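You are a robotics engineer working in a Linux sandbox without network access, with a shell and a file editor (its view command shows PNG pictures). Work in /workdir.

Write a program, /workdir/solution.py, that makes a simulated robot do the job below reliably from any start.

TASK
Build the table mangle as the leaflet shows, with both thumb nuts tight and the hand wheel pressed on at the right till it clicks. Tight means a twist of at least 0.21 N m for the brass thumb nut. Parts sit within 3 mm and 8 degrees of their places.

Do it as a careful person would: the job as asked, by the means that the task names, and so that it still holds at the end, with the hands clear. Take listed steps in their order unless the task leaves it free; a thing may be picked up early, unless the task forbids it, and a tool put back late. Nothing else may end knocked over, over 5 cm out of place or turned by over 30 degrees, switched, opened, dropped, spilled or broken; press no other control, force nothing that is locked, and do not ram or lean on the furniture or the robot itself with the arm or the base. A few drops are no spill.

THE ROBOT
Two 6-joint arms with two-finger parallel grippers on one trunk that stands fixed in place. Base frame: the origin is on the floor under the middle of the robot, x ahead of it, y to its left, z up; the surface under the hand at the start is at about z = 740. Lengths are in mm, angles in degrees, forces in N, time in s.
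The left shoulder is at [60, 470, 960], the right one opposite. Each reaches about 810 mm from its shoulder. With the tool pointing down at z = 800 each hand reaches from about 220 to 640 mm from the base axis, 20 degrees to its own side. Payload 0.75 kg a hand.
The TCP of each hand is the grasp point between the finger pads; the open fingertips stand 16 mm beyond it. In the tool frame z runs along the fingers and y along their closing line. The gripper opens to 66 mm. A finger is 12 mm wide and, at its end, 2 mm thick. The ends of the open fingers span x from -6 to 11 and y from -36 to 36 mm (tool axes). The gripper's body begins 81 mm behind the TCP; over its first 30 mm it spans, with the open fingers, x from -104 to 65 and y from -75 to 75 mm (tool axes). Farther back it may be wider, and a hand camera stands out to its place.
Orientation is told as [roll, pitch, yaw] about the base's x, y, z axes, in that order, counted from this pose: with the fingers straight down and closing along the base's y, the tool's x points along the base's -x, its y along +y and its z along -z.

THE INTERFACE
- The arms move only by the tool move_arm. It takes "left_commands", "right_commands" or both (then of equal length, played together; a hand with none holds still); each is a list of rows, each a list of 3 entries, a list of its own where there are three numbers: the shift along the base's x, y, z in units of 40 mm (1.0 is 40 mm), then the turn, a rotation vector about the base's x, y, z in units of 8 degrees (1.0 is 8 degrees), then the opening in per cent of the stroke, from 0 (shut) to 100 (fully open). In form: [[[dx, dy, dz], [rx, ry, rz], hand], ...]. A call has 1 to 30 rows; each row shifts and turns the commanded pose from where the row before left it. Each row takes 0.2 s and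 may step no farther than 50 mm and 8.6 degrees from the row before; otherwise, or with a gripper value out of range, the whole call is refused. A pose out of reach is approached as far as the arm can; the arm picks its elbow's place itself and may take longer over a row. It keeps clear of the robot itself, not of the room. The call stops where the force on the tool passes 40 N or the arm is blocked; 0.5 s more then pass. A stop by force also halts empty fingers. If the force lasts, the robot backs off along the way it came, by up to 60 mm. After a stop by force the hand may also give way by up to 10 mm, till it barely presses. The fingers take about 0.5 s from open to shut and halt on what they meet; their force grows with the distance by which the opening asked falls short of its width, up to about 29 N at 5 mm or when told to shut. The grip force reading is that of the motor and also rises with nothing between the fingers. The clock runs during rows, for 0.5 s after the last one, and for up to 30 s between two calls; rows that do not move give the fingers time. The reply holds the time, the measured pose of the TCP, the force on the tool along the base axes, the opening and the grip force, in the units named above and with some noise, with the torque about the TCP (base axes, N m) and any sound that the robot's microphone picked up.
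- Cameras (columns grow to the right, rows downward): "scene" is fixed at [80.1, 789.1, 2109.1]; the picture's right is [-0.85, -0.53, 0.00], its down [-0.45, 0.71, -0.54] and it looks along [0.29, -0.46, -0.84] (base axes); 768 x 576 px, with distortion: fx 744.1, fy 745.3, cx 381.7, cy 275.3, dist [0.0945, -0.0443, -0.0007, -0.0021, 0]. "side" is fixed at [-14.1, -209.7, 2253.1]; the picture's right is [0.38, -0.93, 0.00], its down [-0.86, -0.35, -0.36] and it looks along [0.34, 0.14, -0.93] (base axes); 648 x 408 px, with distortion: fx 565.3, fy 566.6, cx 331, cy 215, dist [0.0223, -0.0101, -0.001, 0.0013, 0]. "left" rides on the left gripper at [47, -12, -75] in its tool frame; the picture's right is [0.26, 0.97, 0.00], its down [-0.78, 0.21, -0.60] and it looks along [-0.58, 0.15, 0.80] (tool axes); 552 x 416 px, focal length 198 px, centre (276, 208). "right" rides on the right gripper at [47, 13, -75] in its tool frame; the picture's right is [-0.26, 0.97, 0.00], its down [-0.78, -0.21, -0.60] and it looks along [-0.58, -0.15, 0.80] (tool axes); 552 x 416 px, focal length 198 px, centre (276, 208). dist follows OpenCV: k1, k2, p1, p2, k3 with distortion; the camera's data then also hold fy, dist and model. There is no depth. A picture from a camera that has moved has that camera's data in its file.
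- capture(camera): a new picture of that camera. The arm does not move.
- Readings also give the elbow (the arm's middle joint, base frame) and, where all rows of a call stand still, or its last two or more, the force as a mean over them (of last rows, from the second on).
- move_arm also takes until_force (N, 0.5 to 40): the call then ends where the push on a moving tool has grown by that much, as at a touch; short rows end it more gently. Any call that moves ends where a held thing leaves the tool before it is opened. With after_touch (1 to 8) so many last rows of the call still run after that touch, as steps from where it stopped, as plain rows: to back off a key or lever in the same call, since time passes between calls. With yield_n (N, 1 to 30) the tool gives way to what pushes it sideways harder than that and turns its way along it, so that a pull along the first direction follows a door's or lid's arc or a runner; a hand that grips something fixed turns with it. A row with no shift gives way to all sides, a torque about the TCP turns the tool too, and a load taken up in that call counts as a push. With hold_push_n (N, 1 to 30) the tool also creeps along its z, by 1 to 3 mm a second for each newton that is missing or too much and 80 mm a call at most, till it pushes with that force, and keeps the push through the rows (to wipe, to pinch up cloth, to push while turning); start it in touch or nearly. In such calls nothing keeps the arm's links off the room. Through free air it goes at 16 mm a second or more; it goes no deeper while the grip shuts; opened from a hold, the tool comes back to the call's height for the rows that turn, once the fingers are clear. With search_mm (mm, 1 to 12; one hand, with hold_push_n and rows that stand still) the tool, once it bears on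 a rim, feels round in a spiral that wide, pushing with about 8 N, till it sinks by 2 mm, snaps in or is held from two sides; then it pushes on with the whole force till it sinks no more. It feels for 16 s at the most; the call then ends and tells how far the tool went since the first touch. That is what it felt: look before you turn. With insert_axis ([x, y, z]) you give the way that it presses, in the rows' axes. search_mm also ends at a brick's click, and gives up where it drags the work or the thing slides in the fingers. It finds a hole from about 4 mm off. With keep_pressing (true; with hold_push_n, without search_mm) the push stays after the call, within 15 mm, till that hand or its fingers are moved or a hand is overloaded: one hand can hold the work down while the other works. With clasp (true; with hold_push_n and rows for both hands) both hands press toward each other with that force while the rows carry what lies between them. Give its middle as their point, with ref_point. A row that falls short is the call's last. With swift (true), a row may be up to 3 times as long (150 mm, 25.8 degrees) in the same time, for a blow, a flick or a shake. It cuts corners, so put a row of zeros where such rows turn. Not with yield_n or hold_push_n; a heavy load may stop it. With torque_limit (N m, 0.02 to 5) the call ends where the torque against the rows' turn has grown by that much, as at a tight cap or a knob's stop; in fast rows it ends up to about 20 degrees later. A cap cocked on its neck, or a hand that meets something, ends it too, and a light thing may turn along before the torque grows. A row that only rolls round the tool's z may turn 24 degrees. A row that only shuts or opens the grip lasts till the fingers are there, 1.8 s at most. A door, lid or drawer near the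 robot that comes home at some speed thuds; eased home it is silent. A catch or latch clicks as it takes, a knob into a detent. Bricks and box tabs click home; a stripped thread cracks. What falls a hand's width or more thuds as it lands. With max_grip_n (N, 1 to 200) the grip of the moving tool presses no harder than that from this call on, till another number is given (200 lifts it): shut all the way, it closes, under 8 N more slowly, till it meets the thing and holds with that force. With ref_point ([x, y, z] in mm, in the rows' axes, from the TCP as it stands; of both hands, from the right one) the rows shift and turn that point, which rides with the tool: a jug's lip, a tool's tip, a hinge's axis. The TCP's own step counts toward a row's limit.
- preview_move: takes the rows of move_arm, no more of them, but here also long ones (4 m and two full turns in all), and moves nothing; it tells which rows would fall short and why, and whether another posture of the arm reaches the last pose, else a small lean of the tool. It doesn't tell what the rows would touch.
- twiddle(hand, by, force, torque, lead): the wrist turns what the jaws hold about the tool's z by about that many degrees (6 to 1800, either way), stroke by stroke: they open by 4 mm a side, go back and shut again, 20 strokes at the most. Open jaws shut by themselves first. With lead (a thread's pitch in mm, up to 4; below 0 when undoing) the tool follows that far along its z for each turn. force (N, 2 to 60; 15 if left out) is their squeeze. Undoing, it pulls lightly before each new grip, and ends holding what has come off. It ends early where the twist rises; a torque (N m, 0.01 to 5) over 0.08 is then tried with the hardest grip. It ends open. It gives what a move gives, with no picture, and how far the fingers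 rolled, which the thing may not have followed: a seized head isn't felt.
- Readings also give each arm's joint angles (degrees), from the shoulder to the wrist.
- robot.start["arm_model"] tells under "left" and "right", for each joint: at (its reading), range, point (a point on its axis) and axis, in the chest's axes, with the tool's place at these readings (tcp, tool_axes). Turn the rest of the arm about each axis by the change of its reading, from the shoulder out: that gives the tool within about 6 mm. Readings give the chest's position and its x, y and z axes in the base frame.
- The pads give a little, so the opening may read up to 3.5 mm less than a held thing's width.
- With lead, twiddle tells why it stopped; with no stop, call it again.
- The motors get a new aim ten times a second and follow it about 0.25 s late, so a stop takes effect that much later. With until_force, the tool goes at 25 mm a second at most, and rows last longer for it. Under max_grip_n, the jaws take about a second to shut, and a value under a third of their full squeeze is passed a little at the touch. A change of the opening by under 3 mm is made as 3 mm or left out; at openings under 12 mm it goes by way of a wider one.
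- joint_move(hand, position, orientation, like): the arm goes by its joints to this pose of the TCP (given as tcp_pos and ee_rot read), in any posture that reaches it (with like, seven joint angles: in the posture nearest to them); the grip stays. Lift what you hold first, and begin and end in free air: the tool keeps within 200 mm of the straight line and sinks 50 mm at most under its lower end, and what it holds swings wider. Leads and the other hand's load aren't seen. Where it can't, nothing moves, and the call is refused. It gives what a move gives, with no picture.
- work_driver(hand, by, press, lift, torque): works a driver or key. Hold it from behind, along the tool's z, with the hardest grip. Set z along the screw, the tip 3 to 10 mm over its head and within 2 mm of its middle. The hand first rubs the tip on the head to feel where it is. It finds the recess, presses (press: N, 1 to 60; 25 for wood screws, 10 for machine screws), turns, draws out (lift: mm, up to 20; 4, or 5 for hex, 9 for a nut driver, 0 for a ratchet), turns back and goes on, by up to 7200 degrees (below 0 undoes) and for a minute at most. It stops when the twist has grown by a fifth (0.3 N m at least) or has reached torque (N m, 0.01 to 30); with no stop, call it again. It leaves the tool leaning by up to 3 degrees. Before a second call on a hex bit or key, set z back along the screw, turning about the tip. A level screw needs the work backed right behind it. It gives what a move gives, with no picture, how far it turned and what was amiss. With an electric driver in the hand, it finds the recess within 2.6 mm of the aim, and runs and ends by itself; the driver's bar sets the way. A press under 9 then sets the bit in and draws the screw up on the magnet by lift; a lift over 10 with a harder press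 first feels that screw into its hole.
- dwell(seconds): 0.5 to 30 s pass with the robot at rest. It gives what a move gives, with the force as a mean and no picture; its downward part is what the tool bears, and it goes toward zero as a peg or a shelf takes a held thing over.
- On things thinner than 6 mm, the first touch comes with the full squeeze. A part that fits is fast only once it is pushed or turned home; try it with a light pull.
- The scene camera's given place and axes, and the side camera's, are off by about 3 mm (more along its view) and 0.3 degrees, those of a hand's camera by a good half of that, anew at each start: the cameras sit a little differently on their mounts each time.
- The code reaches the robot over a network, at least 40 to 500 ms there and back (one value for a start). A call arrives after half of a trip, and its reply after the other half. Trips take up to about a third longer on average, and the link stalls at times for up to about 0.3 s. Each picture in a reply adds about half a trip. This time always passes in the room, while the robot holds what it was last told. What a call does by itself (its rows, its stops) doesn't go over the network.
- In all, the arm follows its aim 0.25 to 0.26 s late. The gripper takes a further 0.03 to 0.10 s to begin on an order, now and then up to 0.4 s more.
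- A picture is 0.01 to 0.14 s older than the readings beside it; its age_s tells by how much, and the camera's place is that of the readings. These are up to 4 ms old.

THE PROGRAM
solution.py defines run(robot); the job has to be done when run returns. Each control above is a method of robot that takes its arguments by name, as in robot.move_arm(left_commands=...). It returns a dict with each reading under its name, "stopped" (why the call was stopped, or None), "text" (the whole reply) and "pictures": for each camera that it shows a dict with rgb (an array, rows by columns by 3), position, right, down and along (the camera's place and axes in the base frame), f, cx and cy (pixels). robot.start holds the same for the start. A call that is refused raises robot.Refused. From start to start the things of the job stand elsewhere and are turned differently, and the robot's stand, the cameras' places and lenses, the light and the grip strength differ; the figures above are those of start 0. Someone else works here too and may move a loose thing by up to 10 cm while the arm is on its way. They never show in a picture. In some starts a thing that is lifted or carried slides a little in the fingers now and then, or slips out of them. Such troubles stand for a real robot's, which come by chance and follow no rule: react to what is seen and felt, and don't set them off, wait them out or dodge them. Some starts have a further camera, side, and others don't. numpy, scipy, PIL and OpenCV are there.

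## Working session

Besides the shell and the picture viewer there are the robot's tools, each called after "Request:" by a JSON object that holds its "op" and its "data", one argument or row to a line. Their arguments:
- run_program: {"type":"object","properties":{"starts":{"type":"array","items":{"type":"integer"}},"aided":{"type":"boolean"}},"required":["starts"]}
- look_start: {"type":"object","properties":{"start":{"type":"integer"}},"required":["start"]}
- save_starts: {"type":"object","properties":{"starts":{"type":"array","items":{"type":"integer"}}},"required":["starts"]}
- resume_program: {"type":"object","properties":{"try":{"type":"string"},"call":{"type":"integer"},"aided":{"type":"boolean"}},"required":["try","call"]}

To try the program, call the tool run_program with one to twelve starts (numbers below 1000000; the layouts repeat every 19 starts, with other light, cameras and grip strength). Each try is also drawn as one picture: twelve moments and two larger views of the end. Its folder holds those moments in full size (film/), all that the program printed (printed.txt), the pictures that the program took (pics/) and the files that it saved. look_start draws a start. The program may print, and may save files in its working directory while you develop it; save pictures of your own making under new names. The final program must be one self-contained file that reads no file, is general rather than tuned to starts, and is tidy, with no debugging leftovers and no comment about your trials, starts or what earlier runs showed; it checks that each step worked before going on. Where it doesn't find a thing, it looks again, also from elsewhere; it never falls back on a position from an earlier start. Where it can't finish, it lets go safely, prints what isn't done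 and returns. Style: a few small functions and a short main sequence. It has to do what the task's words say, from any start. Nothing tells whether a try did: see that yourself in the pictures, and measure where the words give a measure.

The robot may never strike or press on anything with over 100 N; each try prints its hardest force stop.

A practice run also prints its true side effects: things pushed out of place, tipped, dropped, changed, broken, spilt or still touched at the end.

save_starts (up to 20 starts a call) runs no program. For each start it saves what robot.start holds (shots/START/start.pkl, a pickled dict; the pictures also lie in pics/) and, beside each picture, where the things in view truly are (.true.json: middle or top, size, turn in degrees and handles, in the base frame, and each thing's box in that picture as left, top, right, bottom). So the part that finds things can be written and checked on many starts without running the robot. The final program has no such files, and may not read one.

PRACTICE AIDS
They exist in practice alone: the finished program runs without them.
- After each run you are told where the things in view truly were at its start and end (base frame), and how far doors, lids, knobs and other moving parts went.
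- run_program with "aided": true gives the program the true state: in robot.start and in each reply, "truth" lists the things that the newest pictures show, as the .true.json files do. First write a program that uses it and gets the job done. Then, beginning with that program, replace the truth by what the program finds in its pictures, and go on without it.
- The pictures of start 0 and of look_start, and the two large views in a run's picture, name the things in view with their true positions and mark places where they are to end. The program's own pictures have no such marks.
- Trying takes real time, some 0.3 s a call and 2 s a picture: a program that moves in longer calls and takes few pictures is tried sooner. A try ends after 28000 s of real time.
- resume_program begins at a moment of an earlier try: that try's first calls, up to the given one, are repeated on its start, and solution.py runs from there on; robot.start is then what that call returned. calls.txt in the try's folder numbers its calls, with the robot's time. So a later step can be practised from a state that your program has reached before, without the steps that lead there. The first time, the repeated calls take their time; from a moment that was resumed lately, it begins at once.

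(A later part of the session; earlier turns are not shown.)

```bash
cd /workdir && cat w/tp.py; python w/tp.py 088_start206 200 760; sed -n 105,330p runs/088_start206/calls.txt | awk '{printf "%s:%s:%s ", $1,$2,substr($4,1,3)}'
```

```text
"tp.py RUN t0 t1 [cols]: the pictures that the program took in that time, into /tmp/a.jpg"
import glob,sys,json,cv2,numpy as np
run,t0,t1=sys.argv[1],float(sys.argv[2]),float(sys.argv[3]); cols=int(sys.argv[4]) if len(sys.argv)>4 else 4
caps=[l.split() for l in open(f'/workdir/runs/{run}/calls.txt') if 'capture' in l]
files=sorted([f for f in glob.glob(f'/workdir/runs/{run}/pics/*.png') if not f.split('/')[-1].startswith('000')],key=lambda f:int(f.split('/')[-1].split('_')[0]))
print(len(caps),len(files))
ims=[]
for c,f in zip(caps,files):
    if t0<=float(c[1])<=t1:
        m=cv2.resize(cv2.imread(f),(414,312)); cv2.putText(m,f'{c[0]} {c[1]}s {f.split("/")[-1]}',(5,20),0,0.6,(0,255,255),2); ims.append(m)
ims+=[ims[0]*0]*(-len(ims)%cols)
cv2.imwrite('/tmp/a.jpg',np.vstack([np.hstack(ims[i:i+cols]) for i in range(0,len(ims),cols)]))
234 234
105:218.2:cap 106:222.4:joi 107:224.3:joi 108:226.2:joi 109:228.2:joi 110:229.6:joi 111:231.3:joi 112:232.9:joi 113:234.6:joi 114:235.0:cap 115:237.1:dwe 116:237.5:cap 117:239.6:mov 118:241.3:mov 119:242.4:mov 120:243.9:mov 121:246.0:mov 122:248.6:mov 123:250.3:joi 124:251.9:joi 125:253.6:joi 126:255.5:mov 127:257.5:joi 128:259.5:joi 129:259.9:cap 130:262.4:joi 131:262.8:cap 132:264.9:dwe 133:265.3:cap 134:267.6:joi 135:267.9:cap 136:270.1:dwe 137:270.4:cap 138:272.5:joi 139:272.9:cap 140:275.0:dwe 141:275.4:cap 142:290.9:joi 143:291.3:cap 144:308.4:joi 145:308.8:cap 146:311.0:joi 147:311.4:cap 148:324.5:joi 149:326.6:joi 150:327.0:cap 151:329.1:joi 152:329.5:cap 153:351.9:joi 154:353.8:joi 155:355.7:mov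 156:357.5:joi 157:359.1:joi 158:360.7:joi 159:362.0:mov 160:362.4:cap 161:364.0:mov 162:365.9:mov 163:366.3:cap 164:367.7:mov 165:369.2:mov 166:369.6:cap 167:371.6:mov 168:372.0:cap 169:374.7:mov 170:379.6:mov 171:381.6:joi 172:382.0:cap 173:383.7:mov 174:385.4:joi 175:387.1:joi 176:387.5:cap 177:389.6:dwe 178:390.0:cap 179:391.9:mov 180:394.3:joi 181:396.1:joi 182:397.4:joi 183:399.3:joi 184:401.1:joi 185:403.4:joi 186:404.9:joi 187:406.5:joi 188:408.2:joi 189:409.5:joi 190:409.9:cap 191:411.6:mov 192:413.6:joi 193:415.6:joi 194:416.7:mov 195:417.1:cap 196:419.2:dwe 197:419.6:cap 198:421.5:mov 199:423.7:mov 200:425.6:joi 201:427.6:joi 202:428.9:joi 203:430.6:joi 204:432.7:joi 205:434.2:joi 206:439.9:mov 207:442.0:joi 208:443.2:joi 209:443.6:cap 210:445.3:mov 211:447.4:joi 212:449.3:joi 213:450.4:mov 214:450.8:cap 215:452.9:dwe 216:453.3:cap 217:455.1:mov 218:457.0:mov 219:457.4:cap 220:459.0:mov 221:460.6:mov 222:462.6:joi 223:464.6:joi 224:466.6:joi 225:468.7:joi 226:470.7:joi 227:479.4:mov 228:480.5:mov 229:482.0:mov 230:484.1:mov 231:486.2:joi 232:486.6:cap 233:488.7:joi 234:489.1:cap 235:491.2:dwe 236:491.6:cap 237:493.6:joi 238:494.0:cap 239:510.5:joi 240:510.9:cap 241:535.5:mov 242:537.1:joi 243:538.5:joi 244:539.6:mov 245:540.0:cap 246:541.7:mov 247:543.6:mov 248:544.0:cap 249:545.4:mov 250:546.9:mov 251:547.3:cap 252:549.3:mov 253:549.7:cap 254:553.5:joi 255:555.4:joi 256:557.4:joi 257:558.8:joi 258:559.9:mov 259:560.3:cap 260:562.2:mov 261:563.7:mov 262:564.8:mov 263:566.3:mov 264:568.2:mov 265:570.9:mov 266:574.8:mov 267:576.4:joi 268:578.0:joi 269:579.3:mov 270:581.4:joi 271:583.3:joi 272:583.7:cap 273:585.8:dwe 274:586.2:cap 275:588.2:mov 276:590.1:mov 277:590.5:cap 278:592.6:dwe 279:593.0:cap 280:594.4:mov 281:595.9:mov 282:596.3:cap 283:598.3:mov 284:598.7:cap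 285:601.0:joi 286:603.3:joi 287:605.7:joi 288:607.0:joi 289:608.1:mov 290:608.5:cap 291:612.6:joi 292:614.1:joi 293:615.8:joi 294:617.7:joi 295:619.6:joi 296:621.5:joi 297:622.8:joi 298:623.2:cap 299:626.0:joi 300:627.2:mov 301:627.6:cap 302:630.5:joi 303:632.4:joi 304:634.4:joi 305:636.3:joi 306:637.8:joi 307:638.9:mov 308:640.0:mov 309:641.1:mov 310:642.2:mov 311:643.7:mov 312:644.8:mov 313:645.9:mov 314:647.0:mov 315:648.1:mov 316:649.3:mov 317:650.4:mov 318:651.5:mov 319:652.6:mov 320:653.7:mov 321:654.8:mov 322:655.9:mov 323:657.1:mov 324:658.2:mov 325:659.3:mov 326:660.4:mov 327:661.5:mov 328:662.6:mov 329:663.8:mov 330:664.9:mov 
```

```bash
cd /workdir && python w/tp.py 088_start206 205 460 5 && cp /tmp/a.jpg /tmp/a1.jpg; cat src/k_hand.py | sed -n 28,200p | cut -c1-170
```

```text
234 234


def retrace(part, view, screens):
    part.tracing = Body(trace(view, part, screens), part.in_tool)


def sight_pinched(cell, arm):
    """Measures how the shut fingers have lined the part up, and keeps its looks for later pictures."""
    part, view = arm.load, cell.look(arm)
    screens = cell.screens(arm, part)
    fit = Fit(part, [view], screens, PINCHED, view.tool() @ PADS)
    NOTE('held', part, view, fit)
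    part.pose, part.in_tool = fit.pose, inv(view.tool()) @ fit.pose
    retrace(part, view, screens)


def find_swung(part, view, screens):
    """Looks for a held part that may have swung round between the pads; returns whether it was found."""
    pivot = view.tool() @ PADS
    bodies = [Body(part.shape, pivot @ turn(Y, a) @ inv(pivot) @ part.pose) for a in range(-60, 61, 15)]
    fit = max((best_fit(body, [view], screens, 1.3 * SLIPPED, pivot) for body in bodies), key=lambda fit: fit.score * fit.met)
    if found := fit.score > 0.5 * part.clearness and fit.met > len(part.tracing.shape.points) / 2:
        part.pose, part.in_tool = fit.pose, inv(view.tool()) @ fit.pose
        retrace(part, view, screens)
    return found


def sight_held(cell, arm, at_frame=False):
    """Measures how the part has moved in the hand and, at the frame, where the hand truly is.

    Returns False if the part is not to be seen where it should be."""
    part, view, found = arm.load, cell.look(arm), True
    screens, traced = cell.screens(arm, part), Body(part.tracing.shape, view.tool() @ part.tracing.pose)
    if view.shows(carry(traced.pose, traced.shape.points), screens).sum() > 0.6 * len(traced.shape.points):
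        fit = cautious_fit(traced, [view], screens, HELD, SLIPPED, view.tool() @ PADS, (3, 2, 1.5, 1.5))
        NOTE('held', part, view, fit)
        if fit.score > 0.25 * part.clearness:
            moved = PADS @ pose_of(fit.step) @ inv(PADS)
            part.in_tool, part.tracing.pose = moved @ part.in_tool, moved @ part.tracing.pose
        else:
            found = find_swung(part, view, screens)
    if at_frame:
        before = view.pose
        NOTE('frame', cell.frame, view, cell.register(view))
        arm.drift = view.pose @ inv(before) @ arm.drift
    return found


def sight_from_aside(cell, arm):
    """Has the other hand's camera measure where a long load is, against the frame; it looks across the load's near end."""
    part, other = arm.load, cell.other(arm)
    points = carry(arm.load_pose(), part.shape.skin(8))
    points = points[(points.mean(0) - points)[:, 1] * SIDE[other.hand] > 0.6 * part.shape.radius]

    def askew(q):
        return abs(unit((other.tool(q) @ other.camera_in_tool())[:, :3, 3] - points.mean(0))[:, 1])

    with contextlib.suppress(NoWay):
        for _ in range(3):
            view = cell.go_look(other, points, (130, 190), askew, without=[part], steepest=50)
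            NOTE('frame', cell.frame, view, cell.register(view))
            fit = best_fit(part, [view], cell.screens(other, part), LENGTHWISE, shift(*part.middle()))
            NOTE('aside', part, view, fit)
            if fit.score > 0.62 * part.clearness:
                part.in_tool = inv(arm.tool()) @ fit.pose
                break
    cell.park(other)


def grasp(cell, part, move):
    """Goes to the part, looks at it again and shuts the fingers on it."""
    arm, goal, part.pose = move.arm, move.way[-1] @ move.grip, part.same_as(part.pose, move.way[-1])
    arm.set_fingers(move.width + WIDE)
    cell.travel(arm, arm.joints(goal @ shift(z=-BACK_OFF), move.bend))
    seen = sight_loose(cell, arm, part, True) @ goal
    if norm(step_between(goal, seen)) > 9:
        raise Trouble(f'the {part.name} lies otherwise than was thought')
    NOTE('settle', arm.settle(seen @ shift(z=-BACK_OFF), ROUGH))
    arm.glide(seen @ shift(z=-4))
    NOTE('glide', step_between(arm.tool(), seen @ shift(z=-4)))
    seen = sight_loose(cell, arm, part, False) @ seen
    NOTE('settle', arm.settle(seen))
    arm.set_fingers(0, max_grip_n=part.squeeze)
    NOTE('width', arm.width, move.width, arm.reply[arm.hand + '_grip_force'], step_between(arm.tool(), seen))
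    if not -4 < arm.width - move.width < 3:
        arm.set_fingers(move.width + WIDE)
        arm.glide(arm.tool() @ shift(z=-BACK_OFF))
        raise Trouble(f'the fingers missed the {part.name}')
    part.pose = seen @ inv(move.grip)
    if giver := cell.holder(part):
        in_giver, giver.load = inv(giver.tool()) @ part.pose, None
        giver.read(arm.reply)
        part.pose = giver.tool() @ in_giver
    arm.load, part.in_tool, part.held_width = part, inv(arm.tool()) @ part.pose, move.width
    part.in_tool[1, 3] -= (part.in_tool @ move.grip)[1, 3]
    sight_pinched(cell, arm)


def let_go(cell, arm, spare):
    """Opens the fingers and draws the hand back along them."""
    cell.things()
    part, arm.load = arm.load, None
    arm.drive([arm.q])
    arm.set_fingers(part.held_width + spare)
    arm.glide(arm.tool() @ shift(z=-BACK_OFF))


def take(cell, part, move):
    cell.park(cell.other(move.arm))
    grasp(cell, part, move)
    move.arm.glide(shift(z=30) @ move.arm.tool())
    sight_held(cell, move.arm)


def hand_over(cell, part, move):
    giver, taker = move.arm, move.taker.arm
    cell.park(taker)
    cell.travel(giver, giver.joints(move.way[-1] @ move.grip, move.bend))
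    giver.settle(move.way[-1] @ move.grip, ROUGH)
    sight_held(cell, giver)
    width, part.pose = part.held_width, giver.load_pose()
    grasp(cell, part, move.taker._replace(way=[part.pose]))
    giver.set_fingers(width + WIDE)
    giver.glide(giver.tool() @ shift(z=-BACK_OFF))
    cell.park(giver)
    sight_held(cell, taker)


def lay(cell, part, move):
    arm = move.arm
    cell.travel(arm, arm.joints(move.way[0] @ move.grip, move.bend))
    sight_held(cell, arm)
    goal = move.way[-1] @ inv(part.in_tool)
    arm.glide(shift(z=6) @ goal)
    arm.glide(shift(z=-4) @ goal, 4)
    NOTE('lay', step_between(goal, arm.tool()))
    let_go(cell, arm, WIDE)
    part.pose = move.way[-1]


def fetch(cell, part, ways):
    """Gets the part into a hand that can put it in; returns that move."""
    for _ in range(10):
        for lost in [lost for lost in cell.parts if lost.pose is None]:
            find_again(cell, lost)
        if part.shape in ROLLERS:
            bring_near(cell, part)
        move = route(cell, part, ways)[0]
        NOTE('move', move)
        if move.kind == 'put':
            return move
        {'take': take, 'pass': hand_over, 'lay': lay}[move.kind](cell, part, move)
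    raise Trouble(f'no good grip on the {part.name}')


def misfit(part, pose, goal, axis):
    """How far a corner of the part at the pose is off the goal at most, across the axis and along it."""
    off = carry(pose, part.shape.corners) - carry(goal, part.shape.corners)
    return norm(np.cross(off, axis), axis=1).max(), abs(off @ axis).max()


def approach(arm, near, gate, axis):
    """Brings the load to the gate in small steps, so that the joints stay wound the same way.

    Returns the shift by which the arm has to be led to get there."""
    part, lead = arm.load, np.eye(4)
    for gain, tolerance in zip((0.7, 0.4, 0.3, 0.2), np.array([0.6, 0.8, 1, 1.3]) * part.play):
        arm.glide(lead @ near @ inv(part.in_tool))
        for share in (0.4, 0.7, 1):
            arm.drive([arm.joints(lead @ stepped(near, share * step_between(near, gate)) @ inv(part.in_tool))])
        pose = arm.load_pose()
        NOTE('approach', step_between(gate, pose), lead[:3, 3])
        if misfit(part, pose, gate, axis)[0] < tolerance or arm.strain(arm.q) > MOST_STRAIN:
```

View /tmp/a1.jpg

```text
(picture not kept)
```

```bash
cd /workdir && sed -n 200,460p src/k_hand.py | grep -v "NOTE(" | cut -c1-170; cat src/l_fasten.py | grep -v "NOTE(" | cut -c1-170
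```

```text
        if misfit(part, pose, gate, axis)[0] < tolerance or arm.strain(arm.q) > MOST_STRAIN:
            break
        lead = shift(*np.clip(gain * (gate - pose)[:3, 3], -3, 3)) @ lead
    return lead


def nudge(arm, axis, hardest):
    """Stops steering and only pushes along the axis, ever harder; returns whether the hand got on."""
    start = arm.tool()
    for push in np.arange(1.5, hardest, 2.5):
        arm.drive([arm.joints(shift(*axis) @ arm.tool())], push=push * axis)
        if (arm.tool() - start)[:3, 3] @ axis > 2:
            return True
    arm.drive([arm.q])
    return False


def slide(arm, start, end):
    """Steps the load along a line till it is at the end or stuck; returns how far it still has to go."""
    free, back = arm.force, step_between(end, start)
    length, axis = norm(back[:3]), -unit(back[:3])
    aim = left = (end - arm.load_pose())[:3, 3] @ axis
    while left > 0.7:
        if left - aim < (3 if (free - arm.force) @ axis > 4 else 14):
            aim = min(aim, left + 2) - (min(8, left - 10) if 12 < left < length - 11 else 2)
            arm.drive([arm.joints(stepped(end, back * aim / length) @ inv(arm.load.in_tool))])
        elif nudge(arm, axis, 15 if 3 < left < length - 20 else 7 * (arm.load.play < 2)):
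            off = (end - arm.load_pose())[:3, 3]
            aim = off @ axis
            end = shift(*aim * axis - off) @ end
        else:
            break
        left = (end - arm.load_pose())[:3, 3] @ axis
    return left


def slide_in(cell, arm, gate, end):
    """Returns whether the load got to the end; for a bearing it will do to be well within its slot."""
    left = slide(arm, gate, end)
    if arm.load.shape is BEARING and left < (gate - end)[2, 3] - 25:
        end = shift(z=left) @ end
    elif left > 3.5:
        return False
    sight_held(cell, arm, at_frame=True)
    return max(misfit(arm.load, arm.load_pose(), end, unit((end - gate)[:3, 3]))) < 6


def pushing(arm, force):
    """A level force with that component; what the waist cannot give of it comes from stretching the arm."""
    out = (arm.tool()[:3, 3] - shoulder(arm.hand)) * [1, 1, 0]
    excess = abs(np.cross(out, force)[2]) / 1000 / MOST_WAIST_TORQUE
    return force if excess < 1 else (force + out * (excess - 1) * (force @ force) / (out @ force)) / excess


def press_on(arm, gate, end):
    """Steps the load on, pushing ever harder where it is held up; returns whether it snapped in."""
    part, axis = arm.load, unit(end[:3, 3] - gate[:3, 3])
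    arm.heard, depth, aim, push = '', 0, 0, 0
    for _ in range(90):
        aim = (depth if push else max(aim, depth)) + 1.3
        try:
            arm.drive([arm.joints(shift(*aim * axis) @ gate @ inv(part.in_tool))], push=pushing(arm, push * axis))
        except Stopped:
            push = min(push, 15)
        off = (arm.load_pose() - gate)[:3, 3]
        if arm.heard or depth < 12 and (push > 7 or norm(np.cross(off, axis)) > 3.5):
            break
        if off @ axis < aim - (0.9 if push else 2.5):
            push = push + 1.5 if push < 37 else 15
        depth = max(depth, off @ axis)
    arm.drive([arm.q])
    return 'snap' in arm.heard


def withdraw(arm, to, axis):
    """Draws the load back along the axis, as far as the pose; returns whether it came free."""
    pose = arm.load_pose()
    depth = (pose - to)[:3, 3] @ axis
    return depth < 1 or slide(arm, shift(*25 * axis) @ pose, shift(*-depth * axis) @ pose) < 10


def check_grip(cell, part, move):
    """Looks at the held part and the frame. A heavy part may have slid more, as it is hard to lift away from there."""
    found = move.arm.width < part.held_width + 3.5 and sight_held(cell, move.arm, at_frame=True)
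    slip = norm(step_between(move.grip, inv(part.in_tool)) / [7, 7, 7, 12, 12, 12])
    if not found or slip > (2 if part.weight > 2 else 1) or slip > 1 and not still_works(cell, part, move):
        raise Trouble(f'the {part.name} has shifted in the fingers')


def thread_pan(cell, pan, move, goal):
    """Steps the pan in between the cheeks; where a corner catches, it looks again and tries a little to the sides."""
    arm, hover = move.arm, move.way[0]
    axis = unit((goal - hover)[:3, 3])
    mouth = shift(*11 * axis) @ hover
    for side in (0, 0, 2, -2, 4, -4):
        check_grip(cell, pan, move)
        sight_from_aside(cell, arm)
        poses = shift(y=side) @ [stepped(mouth, share * step_between(mouth, goal)) for share in np.linspace(0, 1, 21)]
        lead = approach(arm, shift(y=side) @ hover, poses[0], axis)
        for pose in poses[1:]:
            arm.drive([arm.joints(lead @ pose @ inv(pan.in_tool))])
            if norm((arm.load_pose() - pose)[:3, 3]) > 7.5:
                break
        else:
            return
        arm.glide(hover @ inv(pan.in_tool))
    raise Trouble(f'the {pan.name} does not go between the cheeks')


def feel_cheeks(cell, arm):
    """Leans the pan against each cheek in turn, to learn where it is: midway between, it is centred in the frame."""
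    q, stops = arm.q, []
    sideways = unit(np.cross([0, 0, 1], arm.tool()[:3, 3] - shoulder(arm.hand)))
    for push in (-2.5, 2.5):
        arm.drive([q], pace=4, push=push * sideways)
        stops.append((inv(cell.frame.pose) @ arm.load_pose())[1, 3])
    arm.drive([q], pace=4)
    arm.load.in_tool = inv(arm.tool()) @ shift(y=-np.mean(stops)) @ arm.load_pose()


def lower(arm, gate, end, lead):
    """Steers the load down from the gate till it touches, at about the end's height; returns how far it is off the end."""
    free, height = arm.force[2], (gate - end)[2, 3]
    for depth in np.arange(2, height + 7, 1.5):
        arm.drive([arm.joints(shift(z=-depth) @ lead @ gate @ inv(arm.load.in_tool))])
        lead = shift(*0.3 * (gate - arm.load_pose())[:2, 3]) @ lead
        if depth > height - 4 and arm.force[2] - free > 3.5:
            break
    return (arm.load_pose() - end)[:3, 3]


def insert_pan(cell, pan, move, near):
    """Sets the pan on the base, again and again till it is right on its place: nothing centres it."""
    arm, (_, gate, end) = move.arm, move.way
    thread_pan(cell, pan, move, near)
    for _ in range(9):
        check_grip(cell, pan, move)
        feel_cheeks(cell, arm)
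        off = lower(arm, gate, end, approach(arm, near, gate, np.array([0, 0, -1])))
        if norm(off[:2]) < 1.4 and off[2] < 5 and sight_held(cell, arm):
            return
        arm.glide(gate @ inv(pan.in_tool), 4)
    raise Trouble(f'the {pan.name} does not come down on its place')


def insert(cell, part, move, near):
    """Brings the part along its way; where it catches at the gate, it looks again and tries a little to the sides."""
    arm, (hover, gate, end) = move.arm, move.way
    check_grip(cell, part, move)
    if part.shape is BOARD:
        sight_from_aside(cell, arm)
    arm.settle(hover @ inv(part.in_tool), ROUGH, point=part.in_tool)
    arm.glide(near @ inv(part.in_tool), 2.5)
    axis = unit(end[:3, 3] - gate[:3, 3])
    across = unit(np.cross(axis, arm.tool()[:3, :3] @ SIGHT_LINE + [0.01, 0.02, 0]))
    for k, (depth, side) in enumerate(((0, 0), (0, 0), (0, 0), (1.5, 0), (-1.5, 0), (0, 1.5), (0, -1.5), (3, 0), (-3, 0))):
        check_grip(cell, part, move)
        if k == 1 and part.shape.radius > 100:
            sight_from_aside(cell, arm)
        aside = shift(*depth * np.cross(axis, across) + side * across)
        aside = approach(arm, aside @ near, aside @ gate, axis) @ aside
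        with contextlib.suppress(Stopped):
            if press_on(arm, *aside @ [gate, end]) if part.shape is WHEEL else slide_in(cell, arm, *aside @ [gate, end]):
                return
        if not withdraw(arm, near, axis):
            return
    raise Trouble(f'the {part.name} does not go in')


def fit_seated(cell, view, part, seat):
    """Whether the view shows the part at the seat."""
    part.pose = part.same_as(seat, part.pose)
    screens = cell.screens(cell.arms[view.hand], part)
    fit = best_fit(part, [view], screens, np.array([1.5, 1.5, 2.5, 3, 3, 3]), shift(*part.middle()))
    shares = inner_shares(view, *outline(view, fit.body, screens, 2)[1:])
    enough = max(0.75 - 1.6 * shares.sum() / (len(shares) + 1), 0.45)  # without its colour, the edges may be the frame's
    off = fit.step[:3] * ([1.4, 1.3, 0.8] if part.shape is PAN else 1)
    return fit.score > enough * part.clearness and norm(off) < 3.5 and norm(fit.step[3:]) < 8


def look_around(cell, arm, part):
    """Two close views of a part in the frame, each taken only when it is needed."""
    points = carry(part.pose, part.shape.skin(5 + part.shape.radius / 10))
    return (cell.go_look(arm, points, (130, 200), flattest=15, steepest=55) for _ in range(2))


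def is_seated(cell, arm, part, seat):
    """Looks whether the part sits at the seat; if it does not seem so, again from elsewhere."""
    return (fit_seated(cell, cell.look(arm), part, seat)
            or any(fit_seated(cell, view, part, seat) for view in look_around(cell, arm, part)))


def find_stuck(cell, arm, part, gate):
    """Looks for the part just past the gate, from where it can be lifted out again; returns whether it was found."""
    part.pose = shift(z=-10) @ gate
    for view in look_around(cell, arm, part):
        fit = best_fit(part, [view], cell.screens(arm, part), np.array([1.5, 1.5, 7, 3, 6, 3]), shift(*part.middle()))
        if fit.score > 0.65:
            part.pose = fit.pose
            return True
    return False


def fell_in_place(cell, part, seat):
    """Looks whether a part that has gone missing just over its seat sits in it."""
    if part.pose is None and norm((part.last_seen - seat[:3, 3])[:2]) < 60:
        part.pose = seat
        if is_seated(cell, arm_for(cell, seat[1, 3]), part, seat):
            return True
        part.pose = None
    return False


def lay_by_touch(cell, arm):
    """Lowers the load over the emptiest spot in reach till it touches the table, and lets go."""
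    tools = cell.table.pose @ [shift(x, y, 25) for x in range(-200, -100, 30) for y in range(-500, 500, 30)] @ turn(Y, 180)
    tools = tools[np.minimum(*(leeway(arm.joints(shift(z=z) @ tools, 1)) for z in (0, 180))) > 3]
    tool = tools[gaps(FINGER, tools, cell.things(arm.load), 20, 150).argmax()]
    cell.park(cell.other(arm))
    cell.travel(arm, arm.joints(shift(z=180) @ tool, 1))
    with contextlib.suppress(Stopped):
        arm.glide(tool, until_force=12)
    let_go(cell, arm, STROKE)


def put_down(cell):
    """Lays what a hand holds on the table. That part has to be looked for anew, like one that has slipped out."""
    for attempt in range(4):
        if not (part := next((arm.load for arm in cell.arms.values() if arm.load), None)):
            return
        arm = cell.holder(part)
        try:
            arm.set_fingers(0)
            if arm.width < max(part.held_width - 5, 1.2):
                print(f'the {part.name} slipped out of the fingers')
                part.pose, arm.load = arm.load_pose(), None
            elif attempt < 2:
                ways = [(3 * any_side, [shift(z=30) @ place, place])
                        for any_side in (False, True) for place in free_places(cell, part, any_side)[:16]]
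                lay(cell, part, fetch(cell, part, ways))
            else:
                lay_by_touch(cell, arm)
            part.lose()
        except Trouble as trouble:
            print(trouble)


# ---------------------------------------------------------------- screwing

PITCH, THREAD_LENGTH, STROKE_STEP, NUT_WIDTH = 1.0, 6.0, 4, 27
TIGHT = 0.27  # N m; the task's twist, with a margin for the reading


def longest_run(flags, most):
    """Indices of the longest run of true flags; of its middle, if it is longer than most."""
    runs = [list(run) for flag, run in itertools.groupby(range(len(flags)), flags.__getitem__) if flag]
    run = max(runs, key=len, default=[])
    return run[max(0, (len(run) - most) // 2):][:most]


def plan_stroke(cell, nut, seat):
    """The arm, its bend and the tool poses of the longest clockwise stroke about the stud."""
    strokes, around = [], seat @ turn(Z, -np.arange(0, 480, STROKE_STEP)) @ shift(z=13)
    nut.pose = seat
    for arm, bend, roll, tilt in itertools.product(cell.arms.values(), (1, -1), (0, 180), range(0, 90, 4)):
        tools = around @ turn(Y, 180 - tilt) @ turn(Z, roll) @ shift(-PAD, 0, -10)
        q, clear = arm.joints(tools, bend), arm.joints(shift(z=THREAD_LENGTH) @ tools @ shift(z=-BACK_OFF), bend)
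        good = ((leeway(q) > 2) & (leeway(clear) > 0) & (q[:, 2] > 27) & (q[:, 1] < 65)
                & (abs(np.gradient(q, axis=0)).max(1) < 15) & (abs(clear - q).max(1) < 45))
        if good.any():
            good[good] = cell.room(arm, q[good], NUT_WIDTH + WIDE, 4, with_other=False) > 2
            run = longest_run(good, 30)
            strokes.append((len(run) - tilt / 30, arm, bend, tools[run]))
    merit, *stroke = max(strokes, key=lambda stroke: stroke[0], default=[0])
    if merit < 6:
        raise Trouble(f'no arm can turn the {nut.name}')
    return stroke


def twist(arm, seat):
    """The torque on the hand about the stud, the friction of the joints included."""
    return arm.torque[2] + np.cross((arm.tool() - seat)[:3, 3], arm.force)[2] / 1000


def bears_twist(arm, seat, path, friction):
    """Twists the nut ever harder; returns whether it comes to resist with the torque asked."""
    arm.set_fingers(0)
    for q in path[2:14:2]:
        arm.drive([q])
        if twist(arm, seat) - friction > TIGHT:
            return True
    return False


def screw_down(cell, nut, seat):
    """Turns the nut stroke by stroke; returns whether it has come down and has twice proved tight."""
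    arm, bend, tools = plan_stroke(cell, nut, seat)
    cell.park(cell.other(arm))
    arm.set_fingers(NUT_WIDTH + WIDE, max_grip_n=nut.squeeze)

    def stroke():
        return shift(z=max(THREAD_LENGTH - PITCH * nut.turns_done, 0)) @ tools

    cell.travel(arm, arm.joints(stroke()[0] @ shift(z=-BACK_OFF), bend))
    arm.glide(stroke()[0])
    resists, proofs, frictions, met = False, 0, [0.1], True
    while proofs < 2 and met and nut.turns_done < 10:
        path = arm.joints(stroke())
        arm.settle(stroke()[0], np.array([3, 3, 3.5, 4, 4, 4]), 3)
        try:
            if resists:
                resists = bears_twist(arm, seat, path, np.median(frictions))
                proofs = (proofs + 1) * resists
            else:
                arm.drive(path[1:], fingers=0, torque_limit=TIGHT)
                resists = twist(arm, seat) > np.median(frictions) + TIGHT / 2
                frictions += [] if resists else [twist(arm, seat)]
        except Stopped:
            resists = True
        reached, met = norm(path - arm.q, axis=1).argmin(), arm.width > NUT_WIDTH - 7
        nut.turns_done += max(reached, 3) * STROKE_STEP / 360
        arm.drive(path[reached::-1], fingers=NUT_WIDTH + WIDE)
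    arm.glide(stroke()[0] @ shift(z=-BACK_OFF))
    if proofs == 2:
        return is_seated(cell, arm, nut, seat)
    nut.turns_done, nut.seated = 0, is_seated(cell, arm, nut, seat @ shift(z=THREAD_LENGTH / 2))
    if not nut.seated:
        nut.lose()
    return False


def fasten(cell, nut, ways, seat):
    """Sets the nut on its stud and screws it down; after any trouble, it goes on from where the nut is."""
    for _ in range(4):
        if not nut.seated:
            mount(cell, nut, ways, seat)
        try:
            if screw_down(cell, nut, seat @ shift(z=-THREAD_LENGTH)):
                return
        except Trouble as trouble:
            print(trouble)
    raise Trouble(f'the {nut.name} did not come tight')
```

```bash
cd /workdir && sed -n '460,$p' src/k_hand.py | grep -v "NOTE(" | cut -c1-170; grep -n "def route" -A75 src/i_plan.py | grep -v "NOTE(" | cut -c1-170; grep -n "clearness" src/g_parts.py
```

```text
def put_in(cell, part, ways, seat):
    move = fetch(cell, part, ways)
    arm, (hover, gate, _) = move.arm, move.way
    near = stepped(gate, 11 * step_between(gate, hover) / norm(hover[:3, 3] - gate[:3, 3]))
    cell.travel(arm, arm.joints(hover @ move.grip, move.bend))
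    (insert_pan if part.shape is PAN else insert)(cell, part, move, near)
    let_go(cell, arm, 22 if part.shape is PAN else NARROW)  # the pan needs room to tip flat
    if not is_seated(cell, arm, part, seat):
        if not (part.shape is PAN or part.shape in (BEARING, BLOCK) and find_stuck(cell, arm, part, gate)):
            part.lose()
        raise Trouble(f'the {part.name} does not sit right')


def mount(cell, part, ways, seat):
    """Puts the part in its seat; after any trouble on the way, it begins anew."""
    patience = 9
    while patience > 0:
        try:
            put_down(cell)
            if not fell_in_place(cell, part, seat):
                put_in(cell, part, ways, seat)
            part.seated = True
            return
        except Trouble as trouble:
            print(trouble)
            patience -= 3 if isinstance(trouble, Stopped) else 1
            if isinstance(trouble, NoWay) and part.pose is not None and not cell.holder(part):
                part.lose()
    raise Trouble(f'the {part.name} is not in its place')
179:def route(cell, part, ways):
180-    """The moves that bring the part to the end of one of the ways: directly, or changing grip on the way."""
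181-    ways, holder = [(cost, np.array(way) @ T) for cost, way in ways for T in part.turns], cell.holder(part)
182-    grips = part.all_grips()
183-    start, first, found = np.zeros(2 * len(part.grips)), [], (np.inf, None)
184-    if holder:
185-        held, number = part.held_grip(), int(holder.hand == 'right')
186-        put = Moves('put', cell, part, held, ways, NARROW)
187-        found = cheapest(np.where(np.arange(2) == number, 0, np.inf), [(put, put.hold, put.hold)], 20)
188-        if found[0] < 6:
189-            return found[1]
190-        grips = [np.concatenate(pair) for pair in zip(grips, held)]
191-        start = np.where(np.arange(len(start) + 2) == len(start) + number, 0, np.inf)
192-    else:
193-        take = Moves('take', cell, part, grips, take_ways(cell, part), WIDE)
194-        first = [(take, take.hold, take.hold)]
195-    put = Moves('put', cell, part, grips, ways, NARROW)
196-    last = [(put, put.hold, put.hold)]
197-
198-    def consider(fee, middle):
199-        nonlocal found
200-        cost, moves = cheapest(start + fee, first + middle + last, min(found[0], 40))
201-        found = min(found, (cost, moves), key=lambda pair: pair[0])
202-
203-    def laid(any_side):
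204-        places, turns = free_places(cell, part, any_side), part.turns[::3 if len(part.turns) > 2 else 1]
205-        lay = Moves('lay', cell, part, grips, lifts(places, turns), WIDE)
206-        return [(lay, lay.hold, lay.way // len(turns)), (lay, lay.way // len(turns), lay.hold)]
207-
208-    if not holder:
209-        consider(0, [])
210-    if found[0] > 7:
211-        consider(3, laid(False))
212-    if found[0] > 10 and part.shape.radius > 60:
213-        sources = start + (least_by(take.hold, take.cost, len(start)) if first else 0)
214-        goals = least_by(put.hold, put.cost, len(start))
215-        for stages in ([sources, goals], [sources, np.zeros(len(start)), goals]):
216-            if found[0] > 4 + 4 * len(stages):
217-                tables = [Handovers(cell, part, grips, wishes) for wishes in itertools.pairwise(stages)]
218-                consider(4 * len(tables), [(h, h.moves.hold[h.giver], h.moves.hold[h.taker]) for h in tables])
219-    for times in (1, 2, 3):
220-        if not found[1]:
221-            consider(3 * times, laid(True) * times)
222-    if not found[1]:
223-        raise NoWay(f'no way to bring the {part.name} to its place')
224-    return found[1]
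11:    it may be off as it enters its seat, its clearness how well its edges show, its squeeze the grip it bears."""
13:    def __init__(self, name, shape, turns, *grips, weight=0, play=1.2, clearness=1, squeeze=200, look_alikes=(0,)):
16:        self.weight, self.play, self.clearness, self.squeeze = weight, play, clearness, squeeze
93:                 pinches(X, 57.8, along_y(0, 15, pan, 0.5)), play=2, clearness=0.75),
```

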